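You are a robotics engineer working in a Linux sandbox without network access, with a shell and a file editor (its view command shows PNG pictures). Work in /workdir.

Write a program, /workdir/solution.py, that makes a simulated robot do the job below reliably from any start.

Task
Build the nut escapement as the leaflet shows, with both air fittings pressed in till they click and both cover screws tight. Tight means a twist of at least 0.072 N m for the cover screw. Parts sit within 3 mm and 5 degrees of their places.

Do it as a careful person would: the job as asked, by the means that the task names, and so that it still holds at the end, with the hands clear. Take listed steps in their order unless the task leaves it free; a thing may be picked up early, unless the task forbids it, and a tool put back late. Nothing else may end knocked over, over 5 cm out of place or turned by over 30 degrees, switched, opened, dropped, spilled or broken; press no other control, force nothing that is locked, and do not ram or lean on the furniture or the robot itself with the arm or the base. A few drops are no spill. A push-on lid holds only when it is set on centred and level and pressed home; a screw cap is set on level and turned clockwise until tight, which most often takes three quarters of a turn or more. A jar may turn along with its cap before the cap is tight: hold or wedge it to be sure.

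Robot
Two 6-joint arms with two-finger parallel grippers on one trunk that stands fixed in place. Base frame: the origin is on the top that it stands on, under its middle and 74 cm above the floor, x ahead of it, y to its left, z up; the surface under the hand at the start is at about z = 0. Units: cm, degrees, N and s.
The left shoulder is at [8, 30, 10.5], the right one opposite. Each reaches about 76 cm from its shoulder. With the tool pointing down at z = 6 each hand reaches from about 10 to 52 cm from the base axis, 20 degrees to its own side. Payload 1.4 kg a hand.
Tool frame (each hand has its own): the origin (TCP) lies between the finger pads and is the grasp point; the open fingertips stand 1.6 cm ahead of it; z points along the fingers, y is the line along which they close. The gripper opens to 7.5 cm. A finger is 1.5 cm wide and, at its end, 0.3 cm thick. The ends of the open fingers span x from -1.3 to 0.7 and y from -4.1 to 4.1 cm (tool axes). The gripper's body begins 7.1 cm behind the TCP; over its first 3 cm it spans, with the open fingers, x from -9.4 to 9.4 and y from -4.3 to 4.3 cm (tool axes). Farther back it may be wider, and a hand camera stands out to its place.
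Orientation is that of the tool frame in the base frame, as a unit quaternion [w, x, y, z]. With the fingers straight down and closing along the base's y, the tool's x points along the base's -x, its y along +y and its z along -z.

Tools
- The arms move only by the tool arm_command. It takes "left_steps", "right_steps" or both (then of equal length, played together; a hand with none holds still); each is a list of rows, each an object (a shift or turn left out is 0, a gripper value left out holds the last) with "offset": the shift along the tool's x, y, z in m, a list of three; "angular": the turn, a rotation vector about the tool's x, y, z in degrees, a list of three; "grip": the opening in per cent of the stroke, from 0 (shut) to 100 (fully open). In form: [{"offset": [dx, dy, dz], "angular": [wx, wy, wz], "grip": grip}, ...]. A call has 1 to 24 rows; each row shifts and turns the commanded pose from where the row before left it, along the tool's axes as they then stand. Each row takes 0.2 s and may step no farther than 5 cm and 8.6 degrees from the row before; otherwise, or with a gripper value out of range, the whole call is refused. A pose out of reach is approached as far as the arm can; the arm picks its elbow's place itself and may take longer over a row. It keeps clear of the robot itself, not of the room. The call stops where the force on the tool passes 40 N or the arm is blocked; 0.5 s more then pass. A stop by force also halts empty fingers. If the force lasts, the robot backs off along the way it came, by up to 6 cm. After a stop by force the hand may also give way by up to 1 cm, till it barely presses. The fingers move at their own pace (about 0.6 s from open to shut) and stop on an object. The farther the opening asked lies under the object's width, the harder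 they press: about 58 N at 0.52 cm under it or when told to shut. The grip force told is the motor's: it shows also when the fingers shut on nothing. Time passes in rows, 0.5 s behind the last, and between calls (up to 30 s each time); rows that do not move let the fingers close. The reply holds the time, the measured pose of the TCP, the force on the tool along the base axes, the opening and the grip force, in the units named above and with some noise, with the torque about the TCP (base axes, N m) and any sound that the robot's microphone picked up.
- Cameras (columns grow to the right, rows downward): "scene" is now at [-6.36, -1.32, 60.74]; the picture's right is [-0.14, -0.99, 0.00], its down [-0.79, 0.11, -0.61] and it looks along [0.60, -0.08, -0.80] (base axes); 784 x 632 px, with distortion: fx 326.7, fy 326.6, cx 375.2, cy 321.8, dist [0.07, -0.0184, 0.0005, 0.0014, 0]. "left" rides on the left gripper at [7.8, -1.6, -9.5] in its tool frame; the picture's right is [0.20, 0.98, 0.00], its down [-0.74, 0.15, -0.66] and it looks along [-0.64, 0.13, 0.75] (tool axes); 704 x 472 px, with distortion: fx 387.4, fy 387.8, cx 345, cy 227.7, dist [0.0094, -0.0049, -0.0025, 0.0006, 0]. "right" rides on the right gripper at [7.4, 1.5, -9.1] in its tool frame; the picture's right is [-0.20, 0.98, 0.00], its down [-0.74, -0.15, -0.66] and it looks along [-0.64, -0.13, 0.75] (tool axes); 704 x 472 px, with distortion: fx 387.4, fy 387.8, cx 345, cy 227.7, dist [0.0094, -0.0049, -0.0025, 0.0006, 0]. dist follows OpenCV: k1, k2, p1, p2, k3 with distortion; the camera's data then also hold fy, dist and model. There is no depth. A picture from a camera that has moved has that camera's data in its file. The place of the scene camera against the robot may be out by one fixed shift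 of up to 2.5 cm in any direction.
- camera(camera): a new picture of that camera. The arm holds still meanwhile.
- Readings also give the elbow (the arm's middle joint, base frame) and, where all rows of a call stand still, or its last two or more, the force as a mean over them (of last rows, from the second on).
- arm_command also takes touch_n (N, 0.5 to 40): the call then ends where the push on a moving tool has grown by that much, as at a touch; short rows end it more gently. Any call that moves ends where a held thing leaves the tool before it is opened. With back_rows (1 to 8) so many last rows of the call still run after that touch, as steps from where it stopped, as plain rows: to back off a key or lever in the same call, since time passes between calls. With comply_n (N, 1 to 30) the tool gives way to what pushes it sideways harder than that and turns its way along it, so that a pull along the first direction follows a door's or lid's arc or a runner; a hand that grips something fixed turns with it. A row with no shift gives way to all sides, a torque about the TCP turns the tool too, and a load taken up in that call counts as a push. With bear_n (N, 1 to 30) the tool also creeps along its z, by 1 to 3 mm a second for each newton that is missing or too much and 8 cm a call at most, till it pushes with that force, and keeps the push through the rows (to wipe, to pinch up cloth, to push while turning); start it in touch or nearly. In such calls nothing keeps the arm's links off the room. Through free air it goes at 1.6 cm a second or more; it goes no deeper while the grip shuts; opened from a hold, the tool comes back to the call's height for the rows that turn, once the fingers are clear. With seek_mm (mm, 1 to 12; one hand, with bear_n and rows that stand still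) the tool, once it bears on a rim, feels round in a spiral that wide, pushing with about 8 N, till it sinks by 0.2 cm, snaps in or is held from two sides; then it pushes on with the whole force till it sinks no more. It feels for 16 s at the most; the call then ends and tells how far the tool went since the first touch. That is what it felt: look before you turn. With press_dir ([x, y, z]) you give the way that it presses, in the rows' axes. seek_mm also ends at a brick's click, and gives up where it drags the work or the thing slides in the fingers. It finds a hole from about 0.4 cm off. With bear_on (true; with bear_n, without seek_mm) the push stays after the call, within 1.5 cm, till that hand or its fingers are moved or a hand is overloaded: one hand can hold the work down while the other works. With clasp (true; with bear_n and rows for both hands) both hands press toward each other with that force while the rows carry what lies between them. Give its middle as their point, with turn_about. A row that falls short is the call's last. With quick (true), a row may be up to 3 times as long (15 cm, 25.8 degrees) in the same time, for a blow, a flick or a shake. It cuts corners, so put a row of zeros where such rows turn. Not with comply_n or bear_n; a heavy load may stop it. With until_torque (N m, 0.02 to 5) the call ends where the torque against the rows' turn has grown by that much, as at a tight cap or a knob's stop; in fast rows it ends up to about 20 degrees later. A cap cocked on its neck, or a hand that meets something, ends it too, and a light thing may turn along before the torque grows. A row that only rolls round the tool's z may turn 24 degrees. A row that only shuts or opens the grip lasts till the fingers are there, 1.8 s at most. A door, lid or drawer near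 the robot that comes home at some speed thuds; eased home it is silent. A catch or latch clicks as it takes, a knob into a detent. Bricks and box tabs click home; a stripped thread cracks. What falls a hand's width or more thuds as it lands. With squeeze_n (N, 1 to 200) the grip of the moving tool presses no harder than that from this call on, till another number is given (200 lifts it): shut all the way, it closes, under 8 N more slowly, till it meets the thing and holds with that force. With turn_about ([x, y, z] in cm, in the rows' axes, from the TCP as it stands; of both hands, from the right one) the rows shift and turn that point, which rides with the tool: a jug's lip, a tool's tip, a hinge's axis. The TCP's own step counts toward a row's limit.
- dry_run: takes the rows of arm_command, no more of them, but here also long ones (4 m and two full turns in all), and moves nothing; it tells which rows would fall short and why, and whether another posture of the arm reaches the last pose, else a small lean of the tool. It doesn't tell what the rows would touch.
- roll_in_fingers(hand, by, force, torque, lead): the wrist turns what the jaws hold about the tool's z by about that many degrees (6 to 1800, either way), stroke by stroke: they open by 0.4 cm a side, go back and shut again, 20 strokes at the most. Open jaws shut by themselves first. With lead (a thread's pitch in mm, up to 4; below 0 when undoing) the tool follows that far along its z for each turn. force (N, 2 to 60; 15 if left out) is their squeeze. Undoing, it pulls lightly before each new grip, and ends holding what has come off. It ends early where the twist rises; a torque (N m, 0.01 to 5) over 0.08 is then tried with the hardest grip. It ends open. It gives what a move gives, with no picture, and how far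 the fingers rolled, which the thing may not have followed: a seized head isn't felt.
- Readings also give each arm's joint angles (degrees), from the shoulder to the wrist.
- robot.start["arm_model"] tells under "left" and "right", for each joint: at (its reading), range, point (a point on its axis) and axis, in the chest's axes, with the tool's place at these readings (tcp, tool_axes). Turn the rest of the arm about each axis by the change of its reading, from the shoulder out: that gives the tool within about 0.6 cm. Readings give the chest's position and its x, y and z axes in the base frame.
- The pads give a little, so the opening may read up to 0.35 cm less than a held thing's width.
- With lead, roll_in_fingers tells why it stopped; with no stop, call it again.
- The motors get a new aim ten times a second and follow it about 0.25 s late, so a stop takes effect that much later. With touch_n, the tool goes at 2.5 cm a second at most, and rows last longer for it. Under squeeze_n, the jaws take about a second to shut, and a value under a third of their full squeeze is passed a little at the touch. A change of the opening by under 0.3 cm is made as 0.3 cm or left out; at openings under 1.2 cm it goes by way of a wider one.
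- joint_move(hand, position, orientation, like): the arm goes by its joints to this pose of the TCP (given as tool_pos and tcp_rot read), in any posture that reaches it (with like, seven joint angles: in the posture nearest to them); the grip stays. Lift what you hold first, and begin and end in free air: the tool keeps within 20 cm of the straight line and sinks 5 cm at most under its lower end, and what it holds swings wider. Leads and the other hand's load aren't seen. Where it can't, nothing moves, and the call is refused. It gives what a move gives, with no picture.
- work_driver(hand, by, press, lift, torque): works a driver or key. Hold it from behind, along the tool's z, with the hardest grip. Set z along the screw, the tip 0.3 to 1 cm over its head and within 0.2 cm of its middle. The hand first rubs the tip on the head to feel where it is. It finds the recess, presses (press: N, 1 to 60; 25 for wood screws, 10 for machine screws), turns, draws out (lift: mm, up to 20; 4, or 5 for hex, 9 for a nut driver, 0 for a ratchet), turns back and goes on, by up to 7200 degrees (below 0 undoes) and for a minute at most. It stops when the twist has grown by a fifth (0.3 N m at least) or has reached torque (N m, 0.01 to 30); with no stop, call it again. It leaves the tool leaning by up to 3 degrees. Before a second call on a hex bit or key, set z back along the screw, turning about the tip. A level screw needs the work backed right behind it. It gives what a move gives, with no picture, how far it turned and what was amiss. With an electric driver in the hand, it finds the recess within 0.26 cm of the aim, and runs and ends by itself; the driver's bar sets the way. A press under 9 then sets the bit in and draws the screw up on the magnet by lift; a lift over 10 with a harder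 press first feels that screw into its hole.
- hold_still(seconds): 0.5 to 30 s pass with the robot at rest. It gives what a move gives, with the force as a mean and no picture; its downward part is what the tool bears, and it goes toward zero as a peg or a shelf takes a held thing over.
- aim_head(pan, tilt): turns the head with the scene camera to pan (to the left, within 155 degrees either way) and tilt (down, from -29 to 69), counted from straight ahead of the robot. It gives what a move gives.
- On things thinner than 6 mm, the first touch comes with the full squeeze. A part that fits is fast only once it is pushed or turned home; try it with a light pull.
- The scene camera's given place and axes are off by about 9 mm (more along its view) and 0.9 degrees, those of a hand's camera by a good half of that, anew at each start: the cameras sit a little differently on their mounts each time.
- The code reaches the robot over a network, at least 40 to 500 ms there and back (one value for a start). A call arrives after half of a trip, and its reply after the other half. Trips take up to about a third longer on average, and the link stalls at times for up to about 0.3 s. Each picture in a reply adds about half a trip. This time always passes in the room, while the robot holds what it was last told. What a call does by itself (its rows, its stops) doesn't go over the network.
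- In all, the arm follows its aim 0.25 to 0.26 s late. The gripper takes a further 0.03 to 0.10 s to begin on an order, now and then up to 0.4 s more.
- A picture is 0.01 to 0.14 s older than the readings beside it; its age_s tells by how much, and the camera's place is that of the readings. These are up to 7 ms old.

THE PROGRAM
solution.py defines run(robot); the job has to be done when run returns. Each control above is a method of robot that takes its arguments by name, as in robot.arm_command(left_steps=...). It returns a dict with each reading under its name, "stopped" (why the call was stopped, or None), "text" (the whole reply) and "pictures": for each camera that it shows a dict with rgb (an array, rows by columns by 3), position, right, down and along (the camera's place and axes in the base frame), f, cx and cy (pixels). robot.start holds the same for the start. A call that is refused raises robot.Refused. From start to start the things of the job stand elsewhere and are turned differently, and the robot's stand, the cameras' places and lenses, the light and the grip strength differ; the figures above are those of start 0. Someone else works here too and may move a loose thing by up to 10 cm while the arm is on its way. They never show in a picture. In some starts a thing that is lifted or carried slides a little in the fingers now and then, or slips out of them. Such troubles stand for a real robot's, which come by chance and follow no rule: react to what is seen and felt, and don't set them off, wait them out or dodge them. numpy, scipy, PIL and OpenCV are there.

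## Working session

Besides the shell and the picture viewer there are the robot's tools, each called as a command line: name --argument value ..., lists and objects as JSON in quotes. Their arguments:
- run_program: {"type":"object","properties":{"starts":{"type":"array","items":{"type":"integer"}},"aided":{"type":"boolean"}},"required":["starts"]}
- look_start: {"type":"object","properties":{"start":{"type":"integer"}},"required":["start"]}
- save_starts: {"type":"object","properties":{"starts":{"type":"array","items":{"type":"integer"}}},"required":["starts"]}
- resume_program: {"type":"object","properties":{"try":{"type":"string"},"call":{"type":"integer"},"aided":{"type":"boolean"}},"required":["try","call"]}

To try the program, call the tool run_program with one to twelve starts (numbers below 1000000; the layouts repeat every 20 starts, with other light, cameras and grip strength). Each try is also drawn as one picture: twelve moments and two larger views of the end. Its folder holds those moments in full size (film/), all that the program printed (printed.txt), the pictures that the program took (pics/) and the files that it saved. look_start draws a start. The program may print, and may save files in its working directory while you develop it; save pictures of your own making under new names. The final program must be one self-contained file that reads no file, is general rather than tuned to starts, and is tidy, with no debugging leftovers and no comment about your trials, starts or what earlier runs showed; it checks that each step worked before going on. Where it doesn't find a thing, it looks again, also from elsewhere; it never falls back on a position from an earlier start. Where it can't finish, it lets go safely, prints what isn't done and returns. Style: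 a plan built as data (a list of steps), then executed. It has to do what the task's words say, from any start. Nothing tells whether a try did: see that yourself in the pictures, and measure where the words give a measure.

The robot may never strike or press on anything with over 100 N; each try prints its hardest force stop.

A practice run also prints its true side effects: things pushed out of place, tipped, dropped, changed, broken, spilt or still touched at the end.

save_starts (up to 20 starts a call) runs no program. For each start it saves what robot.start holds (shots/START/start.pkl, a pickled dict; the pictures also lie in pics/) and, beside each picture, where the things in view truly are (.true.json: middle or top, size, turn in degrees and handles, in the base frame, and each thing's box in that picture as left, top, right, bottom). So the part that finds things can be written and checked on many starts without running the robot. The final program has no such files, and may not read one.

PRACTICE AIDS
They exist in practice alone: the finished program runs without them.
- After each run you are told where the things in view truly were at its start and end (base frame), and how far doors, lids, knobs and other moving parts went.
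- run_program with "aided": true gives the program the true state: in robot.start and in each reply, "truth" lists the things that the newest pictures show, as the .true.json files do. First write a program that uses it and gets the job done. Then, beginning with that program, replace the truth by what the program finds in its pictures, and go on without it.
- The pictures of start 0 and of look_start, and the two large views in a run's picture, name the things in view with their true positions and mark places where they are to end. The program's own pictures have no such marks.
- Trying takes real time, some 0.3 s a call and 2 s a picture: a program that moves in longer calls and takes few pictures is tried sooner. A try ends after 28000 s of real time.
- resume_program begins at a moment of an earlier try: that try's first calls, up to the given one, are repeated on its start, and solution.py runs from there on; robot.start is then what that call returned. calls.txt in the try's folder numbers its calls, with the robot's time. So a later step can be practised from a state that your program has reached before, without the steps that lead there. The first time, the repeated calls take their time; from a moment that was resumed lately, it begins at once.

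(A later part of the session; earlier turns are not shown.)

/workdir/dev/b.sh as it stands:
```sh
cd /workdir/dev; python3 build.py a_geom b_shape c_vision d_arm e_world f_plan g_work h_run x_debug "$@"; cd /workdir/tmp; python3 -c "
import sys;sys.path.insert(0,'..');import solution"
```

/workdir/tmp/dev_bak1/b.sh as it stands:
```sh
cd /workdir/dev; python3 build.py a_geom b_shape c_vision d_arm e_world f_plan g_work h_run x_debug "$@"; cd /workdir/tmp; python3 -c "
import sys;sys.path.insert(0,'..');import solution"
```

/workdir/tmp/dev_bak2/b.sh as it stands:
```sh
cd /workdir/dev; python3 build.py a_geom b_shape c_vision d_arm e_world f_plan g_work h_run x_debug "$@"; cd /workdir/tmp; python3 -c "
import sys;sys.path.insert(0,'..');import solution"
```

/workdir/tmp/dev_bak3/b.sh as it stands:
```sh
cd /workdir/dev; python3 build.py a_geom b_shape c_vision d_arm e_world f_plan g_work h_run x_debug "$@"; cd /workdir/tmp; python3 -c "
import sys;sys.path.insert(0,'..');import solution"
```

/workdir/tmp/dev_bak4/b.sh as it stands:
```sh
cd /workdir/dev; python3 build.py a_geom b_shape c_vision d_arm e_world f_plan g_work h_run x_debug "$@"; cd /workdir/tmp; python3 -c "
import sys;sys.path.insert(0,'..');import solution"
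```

```bash
cd /workdir/dev; (python3 fake.py 0.01 5 7 13 2>&1 | tail -8); cat h_run.py; cat g_work.py
```

```text
5 t 1124 calls 563 cpu 24
Setback: the guide slipped out of the fingers.
Setback: the first screw slipped out of the fingers.
The escapement is built.
7 t 1112 calls 567 cpu 25
Setback: the first screw slipped out of the fingers.
The escapement is built.
13 t 1165 calls 565 cpu 26
from g_work import *


# ---------------------------------------------------------------------------
# The plan
# ---------------------------------------------------------------------------

class Step:
    """'seat' is the thing's place on its host (the base, if none is named), and 'entry' how far above that it first
    meets pins or a hole. 'slack' is how exactly it is to be aimed, and 'aside' how far off the seat."""

    def __init__(self, skill, thing, seat=None, entry=0.0, slack=0.0, host=None, aside=(0, 0, 0), lean=0.0, drop=0.0):
        self.skill, self.thing, self.seat, self.entry, self.slack = skill, thing, seat, entry, slack
        self.host, self.aside, self.lean, self.drop = host, np.array(aside, float), lean, drop


PLAN = [Step(Worker.survey, "base"),
        Step(Worker.put_on, "plate", (-2.75, -3.25, 1.8), 2.5, 0.05),
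        Step(Worker.put_on, "first rail", (-2.75, -4.9, 2.6), 1.7, 0.05),
        Step(Worker.put_on, "second rail", (-2.75, -1.6, 2.6), 1.7, 0.05),
        Step(Worker.put_on, "guide", (6.8, -2.45, 1.8), 1.4, 0.05),
        Step(Worker.slide_in, "shuttle", (4.5, -2.0, 1.8), 1.8, 0.035, aside=(0.04, 0.3, 0)),
        Step(Worker.put_on, "cylinder", (4.5, 4.75, 1.8), 1.2, 0.05),
        Step(Worker.press_in, "first fitting", (0, -1.3, 2.0), 0.8, 0.06, host="cylinder", lean=11.0),
        Step(Worker.press_in, "second fitting", (0, 1.3, 2.0), 0.8, 0.06, host="cylinder", lean=11.0),
        Step(Worker.put_on, "cover", (-2.75, -3.25, 3.6), 0.85, 0.05, aside=(-0.06, 0, 0)),
        Step(Worker.screw_in, "first screw", (0, -1.65, -2.25), 3.05, 0.035, host="cover", drop=0.5),
        Step(Worker.screw_in, "second screw", (0, 1.65, -2.25), 3.05, 0.035, host="cover", drop=0.5),
        Step(Worker.put_on, "sensor", (2.6, 0, 0.1), 1.7, 0.035, host="cover")]
ATTEMPTS = 7


def carry_out(worker, step):
    worker.begin()
    spent = 0
    while spent < ATTEMPTS:
        try:
            if spent:
                worker.recover(step)
            step.skill(worker, step)
            return True
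        except Setback as setback:
            spent += setback.attempts
            print(f"Setback: {setback}.")
    return False


def run(robot):
    worker = Worker(robot)
    left = list(itertools.dropwhile(lambda step: carry_out(worker, step), PLAN))
    worker.finish()
    print("Not done: " + ", ".join(step.thing for step in left) + "." if left else "The escapement is built.")
from f_plan import *


# ---------------------------------------------------------------------------
# Looking, picking up and putting down
# ---------------------------------------------------------------------------

class Held:
    """A thing in the fingers; 'pose' is told in the tool frame."""

    FIRM = spread_of(0.08, 0.03, 0.06, 0.5, 1.5, 0.5)
    SLID = spread_of(0.25, 0.08, 0.35, 0.8, 10.0, 0.8)
    SLIDES = [shift(x, 0, z) @ turn(Y, angle) for angle in range(-15, 16, 5)
              for x, z in ((0, 0), (0.3, 0), (-0.3, 0), (0, 0.3), (0, 0.6), (0, -0.3))]

    def __init__(self, thing, grip, held_pose):
        self.thing, self.grip, self.pose, self.settled, self.origin = thing, grip, held_pose, held_pose, thing.pose
        self.swung = False

    def grasp(self, arm):
        """The hold as the planner is to judge it: the fingertips may come to rest a little before the thing does."""
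        return Grasp(arm, self.grip, self.grip.settling @ inverse(self.pose) @ shift(z=-0.2))

    def measure(self, shot):
        view, back = View(shot.picture, self.thing.shape, shot.screens[:1]), inverse(shot.arm.camera)
        from_pads = shift(*-PAD) @ self.settled
        rolling = spread_of(0, 0, 0, 0, 0, 8.0 * (self.thing.period <= 60))
        expected, spread = back @ self.settled, carried(self.SLID, from_pads) + rolling

        def merit(each):
            return (each.support - 0.006 * surprise(twist_of(inverse(expected) @ each.seen), spread)) * (each.count / firm.count) ** 0.1

        firm = match = best_fit([view], expected, carried(self.FIRM, from_pads) + rolling)
        if match.support < 0.9 and match.count:
            slid = max([fit([view], back @ shift(*PAD) @ slide @ from_pads, expected, spread, 2.5) for slide in self.SLIDES]
                       + [best_fit([view], expected, 3 * spread, 10)], key=merit)
            sideways = abs(unit(expected[:3, 3]) @ expected[:3, 2]) < 0.55
            lead = 0.035 + 0.1 * sideways if self.thing.period < 60 else 0.04 + 5 / match.count
            if merit(slid) > max(match.support + lead, 0.6):
                match, self.settled = slid, shot.arm.camera @ slid.seen
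        self.pose = shot.arm.camera @ match.seen
        gone = [self.thing.period < 60 and each.support < 0.8 and view.colouring(each.seen)[0] < 0.68 for each in (firm, match)]
        self.swung = gone[1] or gone[0] and match.count < 0.75 * firm.count
        shot.screens[1] = (self.thing.shape, match.seen)
        return view, match


class Worker:
    def __init__(self, robot):
        self.robot, self.world = robot, World(robot)
        self.planner, self.arms, self.trying = Planner(self.world), self.world.arms, []

    def begin(self):
        self.planner.failed, self.planner.reluctance, self.trying = [], 0.0, []
        for arm in self.arms:
            arm.heard = ""

    def heard(self, sound):
        return any(sound in arm.heard for arm in self.arms)

    def holder(self):
        return next((arm for arm in self.arms if arm.held), None)

    def look(self, arm=None):
        name = arm.side if arm else "scene"
        picture = self.robot.camera(camera=name)["pictures"][name]
        if arm:
            arm.read_picture(picture)
        return Shot(picture, self.world.mats[name], self.world.errors, self.arms, arm)

    def insist(self, arm, done):
        if arm.held and arm.opening < arm.held.grip.width - 0.55:
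            raise Setback(f"the {arm.held.thing.name} slipped out of the fingers")
        if not done:
            raise Setback(f"the {arm.side} arm was stopped")

    def rise(self, arm, opening=None):
        """Lifts the hand straight up till it is over all things."""
        room, here = Room(self.world, arm), arm.true_pose()
        height = room.height - apply(here, room.outline())[:, 2].min()
        if height > 0.5:
            self.insist(arm, arm.glide(raised(here, min(height, 3.0)), 1.0))
            if height > 3.5:
                self.insist(arm, arm.travel([room.hover(arm.true_pose())], opening))

    def go(self, arm, links, opening=None):
        """Takes the hand over all things to a hovering pose, with the other arm out of the way."""
        for each in sorted(self.arms, key=lambda each: each is arm):
            goal = links if each is arm else PARKED * (each.outward, 1, 1, 1, 1, 1)
            if np.abs(each.links() - goal).max() > 3.0:
                self.rise(each)
                way = Room(self.world, each).way(each.links(), goal)
                self.insist(each, each.travel(way, opening if each is arm else None))

    def descend(self, arm, goal, opening=None):
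        """Takes the hovering hand over a pose in free air, and then down to it."""
        offset = (arm.true_pose() - goal)[:3, 3]
        if norm(offset[:2]) > 2.5 and offset[2] > 1.5:
            self.insist(arm, arm.glide(raised(goal, offset[2] - 1.0)))
        self.insist(arm, arm.glide(goal, opening=opening))
        if arm.is_far_from(goal):
            arm.jump(arm.joints)
            self.insist(arm, arm.glide(goal))
        if arm.is_far_from(goal):
            raise Setback(f"the {arm.side} arm doesn't get where it should")

    def park(self):
        self.go(self.arms[0], PARKED)

    def look_at(self, point, distance, arms=None, roll=0.0, slant=0.0):
        """A picture of that point by the arm that has the best view of it, or None."""
        options = [(*Room(self.world, arm).viewpoint(point, distance, roll, slant), arm) for arm in arms or self.arms]
        links, _, arm = min(options, key=lambda option: option[1] + norm(point - option[2].shoulder) / 25)
        if links is None:
            return None
        self.go(arm, links, STROKE)
        if arm.opening < STROKE - 0.2:
            arm.grip(STROKE)
        return self.look(arm)

    # -- Getting to know the robot and the table ------------------------------

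    def calibrate_camera(self, arm):
        """Finds where the hand's camera truly sits from how it sees the fingers."""
        views, expected = [], inverse(arm.camera)
        poses = [(0, 5, 95, 60, 0, 0), PARKED, (30, 0, 100, 55, 0, 40), PARKED]
        for links, opening in zip(poses, (STROKE, 2.5, 5.0, 1.5)):
            self.insist(arm, arm.travel([np.multiply(links, (arm.outward, 1, 1, 1, 1, 1))], opening))
            views.append(View(self.look(arm).picture, fingers_shape(round(arm.opening, 2))))
            if links is PARKED:
                match = best_fit(views, expected, carried(spread_of(0.35, 0.35, 0.9, 0.6, 0.6, 0.6), expected), 12)
                if match.support > 0.75:
                    break
        if match.support < 0.55:
            raise Setback(f"the {arm.side} camera doesn't show the fingers")
        arm.camera = inverse(match.seen)

    def scene_shots(self):
        """Pictures of the table with the arms out of the way: as the head stands, then turned aside."""
        for pan in (None, 30.0, -30.0):
            self.park()
            if pan is not None:
                self.robot.aim_head(pan=pan, tilt=55.0)
            shot = self.look()
            self.world.map_table(shot)
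            yield shot

    def find_base(self):
        world = self.world
        world.base.pose = None
        for shot in self.scene_shots():
            sighting = world.search(shot, world.base, world.on_table, [UPRIGHT])
            if sighting and sighting.score > 0.8:
                world.anchor_base(sighting)
                world.find(shot, [world.leaflet])
                for arm, (roll, slant) in itertools.product(self.arms, ((-70, 0), (0, 60), (70, 0))):
                    near = self.look_at(world.base.middle, 23.0, [arm], roll, slant)
                    if near:
                        world.locate_base(near)
                world.leaflet.pose = None
                return shot
        raise Setback("the base is nowhere to be seen")

    def survey(self, step):
        for arm in self.arms:
            self.calibrate_camera(arm)
        self.world.find(self.find_base(), self.world.missing())
        for point in self.world.blank_spots()[:4]:
            missing = [thing for thing in self.world.missing() if thing is not self.world.leaflet]
            if missing:
                self.look_for(missing[0] if len(missing) == 1 else None, point, 28.0)

    def look_for(self, thing, spot, distance, roll=0.0):
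        shot = self.look_at(spot, distance, roll=roll, slant=20.0 * bool(roll))
        if shot:
            self.world.review(shot, thing)

    def leads(self, thing):
        """Searches for the thing in one picture after another: where it was, all over the table, and in its blank spots."""
        world, spot, thing.misses = self.world, thing.spot, []
        yield
        for roll in VIEW_ROLLS * (spot is not None):
            yield self.look_for(thing, spot, 23.0, roll)
        for other in world.known(world.base, *world.screws):
            other.pose = other.pose if other.confirmed or other.fitted else None
        for shot in self.scene_shots():
            yield world.find(shot, world.missing(), thing)
        for point in world.blank_spots()[:12]:
            yield self.look_for(thing, point, 28.0)

    def sightings(self, thing):
        """Follows up each lead from close by, and yields whenever the thing shows for sure."""
        for _ in self.leads(thing):
            grace = 0
            for roll in 2 * VIEW_ROLLS:
                grace -= thing.pose is None
                if grace < 0:
                    break
                self.look_for(thing, thing.spot, 23.0, roll)
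                if thing.sure:
                    grace = 2
                    yield
            thing.reject(2)

    # -- Picking up -----------------------------------------------------------

    def take(self, thing, seats, rise):
        """Looks at the thing from close by and picks it up. Returns the spot for it on the table, if it needs one."""
        for _ in self.sightings(thing):
            grasp, spot = self.approach(thing, seats, rise)
            if grasp and self.close_on(thing, grasp):
                return spot
        raise Setback(f"the {thing.name} is nowhere to be found where it can be grasped", 3)

    def approach(self, thing, seats, rise):
        """Takes a hand over the best grasp in which the robot doesn't meet itself. Returns that and any spot on the table."""
        for _ in range(8):
            grasp, spot, final = self.planner.next_move(thing, seats, rise)
            if grasp is None:
                break
            arm, goal = grasp.arm, thing.guess() @ grasp.tool
            self.trying = [(arm, arm.links_for(goal))]
            self.go(arm, Room(self.world, arm).hover(goal), STROKE)
            if not arm.meets_robot(goal):
                return grasp, None if final else spot
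            self.planner.barred += self.trying
        return None, None

    def close_on(self, thing, grasp):
        """Shuts the fingers on the thing, unless a last look shows that it has moved."""
        arm, world = grasp.arm, self.world
        goal = thing.guess() @ grasp.tool
        opening = min(grasp.grip.width + PICK_GAP, STROKE)
        if Room(world, arm).ease(goal, opening)[0] < 1.0:
            opening = grasp.grip.width + RELEASE_GAP
        above = thing.top + 0.8 - apply(goal, TIP_CORNERS)[:, 2].min()
        self.descend(arm, raised(goal, above), min(opening + 1.5, STROKE))
        world.check(self.look(arm), thing)
        if thing.pose is None:
            return False
        placed = thing.nearest_turn(thing.pose, goal @ inverse(grasp.tool))
        change = twist_of(grasp.tool @ inverse(goal) @ placed)
        if norm(change[:3]) > 1.0 or norm(change[3:]) > 15.0:
            return False
        goal = placed @ grasp.tool
        self.insist(arm, arm.glide(raised(goal, above - 0.4), opening=opening))
        arm.trim(raised(goal, above - 0.4), PAD, np.array([0.1, 0.1, 0.3, 1.5, 1.5, 1.5]), 3)
        self.insist(arm, arm.glide(raised(goal, 0.05), 0.6))
        arm.trim(goal, PAD, np.array([0.08, 0.08, 0.06, 1.2, 1.2, 1.2]), 4)
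        before = inverse(arm.true_pose()) @ placed
        arm.grip(0.0)
        arm.grip(0.0)
        if not -min(0.45, 0.27 * grasp.grip.width) < arm.opening - grasp.grip.width < 0.25:
            raise Setback(f"the fingers missed the {thing.name}")
< truncated lines 315-378 >
...d first."""
        return raised(self.seats(step), step.drop), step.entry - step.drop + 0.8

    def seats(self, step):
        """The poses in which the thing is in its place."""
        world, period = self.world, self.world.things[step.thing].period
        host = world.base.pose @ world.things[step.host].on_base if step.host else world.base.pose
        return np.array([host @ flat(*step.seat, yaw) for yaw in range(0, 360, period if period > 60 else 10)])

    def choose_seat(self, arm, step, seats):
        held, seats_let_go = arm.held, raised(seats, step.drop)
        cost, index = self.planner.seat_cost(Room(self.world, arm), held.thing, held.grasp(arm), seats_let_go, self.goal(step)[1])
        if cost == math.inf:
            raise Setback(f"the {step.thing} can't be seated as it is held")
        return seats[index]

    def sight_seat(self, arm, step, seat):
        """Measures the held thing and its seat in one picture; the seat is turned as it suits the hand."""
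        shot, held, tool = self.look(arm), arm.held, seat @ inverse(arm.held.pose)
        settled = held.settled
        held.measure(shot)
        if held.swung:
            raise Setback(f"the {step.thing} has swung out of sight in the fingers")
        if not self.world.locate_base(shot):
            raise Setback("the base isn't where it was")
        if step.host:
            self.world.locate_fitted(shot, self.world.things[step.host])
        seat = held.thing.nearest_turn(self.seats(step)[0], tool @ held.pose)
        return seat if held.settled is settled else self.choose_seat(arm, step, seat[None])

    def height_over(self, arm, seat):
        return (arm.true_pose() @ arm.held.pose)[2, 3] - seat[2, 3]

    def enter(self, arm, step):
        """Starts the held thing onto its pins or into its hole. Returns its seat."""
        held, seat = arm.held, self.choose_seat(arm, step, self.seats(step))
        tool = raised(seat, step.drop) @ inverse(held.pose)
        self.trying = [(arm, arm.links_for(tool))]
        across = unit(tool[:3, 1] * (1, 1, 0))
        along = np.cross(across, Z) * (1 if tool[:3, 2] @ np.cross(across, Z) > 0 else -1)
        leaning = rotation(np.cross(Z, along) * step.lean)

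        def placed(height, aside, tipped=leaning):
            return pose(seat[:3, 3] + aside + (step.entry + height) * Z, tipped @ seat[:3, :3])

        self.carry(arm, placed(1.0, 0.0))
        tolerance = np.array([step.slack, step.slack, 0.12, 0.8, 0.8, math.degrees(step.slack / held.thing.shape.radius) + 0.1])
        askew = False
        for attempt, offset in enumerate(PECKS):
            looking = askew or attempt % 4 == 0
            aside = 2 * step.slack * np.array(offset) @ (along, across) + self.world.base.pose[:3, :3] @ step.aside
            for look in range(3 if looking else 1):
                if looking:
                    seat = self.sight_seat(arm, step, seat)
                meeting = arm.links_for(placed(0.01 * step.lean - 0.05, aside - 0.015 * step.lean * along) @ inverse(held.pose))
                point = held.pose[:3, 3]
                sinking = -np.eye(6)[1] / joint_effects(arm.shoulder, meeting, apply(tool_pose(arm.shoulder, meeting), point))[2, 1]
                ready = arm.true_pose(meeting - 0.35 * sinking)
                far = norm(arm.miss(ready, point)[:3])
                if far > 0.4:
                    self.insist(arm, arm.glide(raised(ready, 0.08), 0.5))
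                arm.trim(ready, point, tolerance, 6)
                self.insist(arm, True)
                if look and far < 0.2:
                    break
            if norm(arm.miss(ready, point)[:3]) > 0.5:
                raise Setback(f"the {step.thing} doesn't get over its place")
            start = arm.links()
            for drops in np.split(np.linspace(0.15, 0.9, 6), [4] * (held.thing in self.world.screws)):
                self.insist(arm, arm.follow([start + sinking * drop for drop in drops], rest=2)[0])
                askew = not step.lean and norm(arm.miss(ready, point)[:2]) > 0.28
                if askew and self.height_over(arm, seat) > step.entry - 0.15:
                    break
            if step.lean:
                self.insist(arm, arm.glide(placed(-0.5, aside + 0.25 * along) @ inverse(held.pose), 0.1, free=False))
                self.insist(arm, arm.glide(placed(-0.9, aside, np.eye(3)) @ inverse(held.pose), 0.5, free=False))
            if self.height_over(arm, seat) < step.entry - (0.45 if step.lean else 0.3):
                return seat
            if attempt % 4 == 1:
                self.feel_rim(arm, step, seat)
            self.insist(arm, arm.follow([arm.links() - 0.5 * sinking] * bool(step.lean) + [start], rest=2)[0])
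        raise Setback(f"the {step.thing} doesn't go in")

    def feel_rim(self, arm, step, seat):
        """A picture hardly tells how far off a thin thing is, but the height at which it rests on its hole's rim does."""
        held, excess = arm.held, self.height_over(arm, seat) - step.entry + 0.1
        if held.thing.period <= 60 and not step.lean and 0.17 < abs(excess) < 0.7:
            ray = (held.pose - arm.camera)[:3, 3]
            held.pose = held.settled = shift(*ray * excess / -(arm.true_pose()[2, :3] @ ray)) @ held.pose

    def lower(self, arm, step, seat):
        """Takes the held thing down to where it is let go, bit by bit, and rocks it where it binds."""
        goal, pushes = raised(seat, step.drop) @ inverse(arm.held.pose), [0.25, 0.25, 0.5, 0.5, 0.9, 1.4]
        for _ in range(16):
            target = max(self.height_over(arm, seat) - step.drop - 0.8, -0.12)
            self.insist(arm, arm.glide(raised(goal, target), 0.35, free=False))
            height = self.height_over(arm, seat) - step.drop
            if height < 0.15 or not pushes:
                break
            if norm(arm.miss(goal, arm.held.pose[:3, 3])[:2]) > 0.55:
                raise Setback(f"the {step.thing} slides off its place")
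            if height > target + 0.27:
                middle = arm.links_near(raised(goal, height - pushes.pop(0)))
                rocking = [middle + (0, 0, 0, 1.2 * math.cos(angle), 1.2 * math.sin(angle), 0) for angle in np.arange(12) * np.pi / 3]
                self.insist(arm, arm.follow(rocking + [middle])[0])
        if height + step.drop > max(step.entry - 0.7, 0.5):
            self.feel_rim(arm, step, seat)
            raise Setback(f"the {step.thing} doesn't go down")

    def confirm(self, arm, step):
        """Lets go and looks whether the thing sits in its place."""
        thing = arm.held.thing
        self.let_go(arm)
        arm.grip(STROKE)
        shot = self.look(arm)
        self.world.locate_base(shot)
        if not self.world.sits(shot, thing, self.seats(step)):
            raise Setback(f"the {step.thing} doesn't sit in its place")

    def look_at_seat(self, step):
        """A thing that was lost or let go near its seat counts as fitted if two of three pictures show it there."""
        world, thing, seats, votes = self.world, self.world.things[step.thing], self.seats(step), []
        if thing.spot is not None and norm((thing.spot - seats[0, :3, 3])[:2]) < 5:
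            for roll in VIEW_ROLLS:
                shot = self.look_at(seats[0, :3, 3], 18.0, roll=roll)
                votes.append(bool(shot and world.locate_base(shot) and world.sits(shot, thing, self.seats(step))))
                if votes.count(votes[-1]) == 2:
                    break
            if thing.fitted and not votes[-1]:
                thing.forget()

    # -- The steps --------------------------------------------------------------

    def put_on(self, step):
        if self.world.things[step.thing].fitted:
            return
        arm = self.fetch(step)
        self.lower(arm, step, self.enter(arm, step))
        self.confirm(arm, step)

    def slide_in(self, step):
        """Lowers the thing along the side of its channel, well off the stop, and then slides it up against that."""
        if self.world.things[step.thing].fitted:
            return
        arm = self.fetch(step)
        seat = self.enter(arm, step)
        axes = self.world.base.pose[:3, :3]
        self.lower(arm, step, shift(*axes @ (0.2, 0.4, 0)) @ seat)
        self.insist(arm, arm.glide(shift(*axes @ (0.05, -0.4, 0.03)) @ seat @ inverse(arm.held.pose), 0.15, free=False))
        self.confirm(arm, step)

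    def press_in(self, step):
        """Stands a fitting in its hole, grips it anew from above and presses till it clicks."""
        thing, spent = self.world.things[step.thing], []
        if not thing.fitted and not self.heard("snap"):
            arm = self.fetch(step)
            self.enter(arm, step)
            self.confirm(arm, step)
        while not self.heard("snap"):
            grasp = len(spent) < 3 and self.planner.from_above(thing, round_grips(1.9, 1.15), spent)
            if not grasp:
                raise Setback(f"the {thing.name} doesn't click")
            arm, goal = grasp.arm, thing.pose @ grasp.tool
            self.trying = [(arm, arm.links_for(goal))]
            self.go(arm, Room(self.world, arm).hover(goal))
            if not self.close_on(thing, grasp):
                raise Setback(f"the {thing.name} has moved")
            spent.append(arm.true_pose()[:3, 1])
            self.press(arm)
            self.confirm(arm, step)
        if not thing.fitted:
            self.world.fix(thing, self.seats(step)[0])

    def press(self, arm):
        """Presses the held thing straight down, harder and harder, till it clicks."""
        start = arm.links()
        give = arm.give(start, arm.held.pose[:3, 3])
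        for low, high in itertools.pairwise((0, 8, 14, 18, 22, 26, 31)):
            self.insist(arm, arm.follow([start + force * give for force in np.linspace(low, high, 4)[1:]], rest=2)[0])
            if self.heard("snap"):
                break
        self.insist(arm, arm.follow([start + force * give for force in np.linspace(high, 2.0, 5)[1:]])[0])

    def screw_in(self, step):
        """Stands a screw in its hole and turns it with the fingertips till it is down and they feel it tight."""
        world, thing = self.world, self.world.things[step.thing]
        if not thing.fitted:
            arm = self.fetch(step)
            self.lower(arm, step, self.enter(arm, step))
            self.confirm(arm, step)
        arm, yaws = self.planner.stroke(thing, self.seats(step)[0, :3, 3] + (SHANK - THREAD) * Z)
        if arm is None:
            raise Setback(f"there is no room to turn the {thing.name}")

        def circle(height):
            return circling(self.seats(step)[0, :3, 3] + (SHANK - THREAD + height) * Z, yaws)

        self.go(arm, Room(world, arm).hover(circle(0.0)[0]), STROKE)
        self.insist(arm, arm.glide(circle(3.0)[0]))
        world.check(self.look(arm), thing)
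        idle = self.twist(arm, circle(3.0))
        world.check(self.look(arm), thing)
        self.insist(arm, arm.follow(arm.links_for(circle(3.0))[::-1], TURNING_GAP)[0])
        depth, twists, missed = 0.12, [], 0
        for stroke in range(MOST_STROKES):
            left = thing.pose[2, 3] - self.seats(step)[0, 2, 3] + THREAD
            if missed or left < 0.05 or stroke % 4 == 0:
                self.insist(arm, arm.glide(circle(left + 0.5)[0], 0.7))
                world.locate_base(self.look(arm))
            arm.trim(circle(left + 0.35)[0], PAD, np.array([0.12, 0.12, 0.15, 1.5, 1.5, 5.0]), 3)
            self.insist(arm, arm.glide(circle(left - depth)[0], 0.25, free=False))
            arm.grip(0.0)
            twist = self.twist(arm, circle(max(left - depth, -0.08))) - idle if arm.opening > 0.55 else 0.0
            missed = 0 if arm.opening > 0.55 else missed + 1
            log("stroke", stroke, "left %.2f depth %.2f twist %.3f idle %.3f" % (left, depth, twist, idle), not missed, arm.opening, DBG["screw"](arm, thing))
            if missed > 4:
                if left > THREAD - 0.1:
                    thing.forget()
                raise Setback(f"the fingers miss the {thing.name}")
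            if not missed:
                thing.sink(world.base, min(left, PITCH * (yaws[0] - yaws[-1]) / 360))
                twists += [twist] if left < 0.01 else []
            depth = min(depth + 0.07 * (missed > 0 or left < 0.01 and twist < FIRM_TWIST), 0.3)
            arm.grip(TURNING_GAP)
            if sum(each > FIRM_TWIST for each in twists) >= 2 or sum(each > TIGHT + 0.01 for each in twists) >= 4:
                break
            back = arm.links_for(circle(left + 0.35))
            self.insist(arm, arm.follow(back[int(np.abs(back - arm.links())[:, 5].argmin())::-1])[0])
        self.rise(arm)
        arm.grip(STROKE)
        shot = self.look(arm)
        world.locate_base(shot)
        tight = max(twists, default=0.0) > TIGHT + 0.015 or sum(sorted(twists)[-3:]) / 3 > TIGHT + 0.008
        if not tight or not world.shows(shot, thing, raised(self.seats(step)[0], -THREAD), 0.55)[0]:
            raise Setback(f"the {thing.name} isn't tight")

    def twist(self, arm, tools):
        """Turns the hand through these poses and tells the mean torque against that, in N m."""
        torques = []
        for part in np.array_split(arm.links_for(tools[1:]), 3):
            if not arm.follow(part)[0]:
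                return 0.0
            torques.append(arm.reply[arm.side + "_moment"][2])
        return float(np.mean(torques))

    def withdraw(self):
        """Takes note of what the fingers have lost, and gets the hands clear of the work."""
        for arm in self.arms:
            if arm.held and arm.opening < arm.held.grip.width - 0.55:
                arm.held.thing.last_spot = arm.true_pose()[:3, 3] * (1, 1, 0)
                arm.held = None
            arm.change_load()
            if not arm.held:
                arm.grip(min(arm.opening + 0.8, STROKE))
            self.rise(arm)

    def recover(self, step):
        """Makes ready for another attempt, which is to go about it another way if there is one."""
        self.planner.failed += self.trying
        self.trying, arm = [], self.holder()
        if arm and self.heard("snap"):
            self.let_go(arm)
        self.withdraw()
        if step.seat and not self.holder() and not self.world.things[step.thing].fitted:
            self.look_at_seat(step)

    def finish(self):
        """Puts back what is still held and parks the arms."""
        try:
            if self.holder():
                self.withdraw()
            if self.holder():
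                self.set_down(self.holder(), self.planner.way_back(self.holder()))
            self.park()
        except Setback as setback:
            print(f"The hands aren't clear: {setback}.")


VIEW_ROLLS = (0, 70, -70)
SHANK, THREAD, PITCH = 3.5, 0.45, 0.08
TIGHT, FIRM_TWIST, MOST_STROKES = 0.072, 0.105, 26
PECKS = [(0, 0), (0, 0), (1, 0), (-1, 0), (0, 0), (0, 1), (0, -1), (2, 0), (-2, 0), (1, 1), (-1, -1), (1, -1), (-1, 1)]
```

```bash
cd /workdir/dev; sh b.sh; rm -rf ../tmp/dev_bak5; mkdir ../tmp/dev_bak5; cp *.py *.sh ../tmp/dev_bak5/; wc -l ../solution.py; df -h /workdir | tail -1
```

```text
2603 ../solution.py
/dev/vda        252G  8.6G   73G  11% /
```

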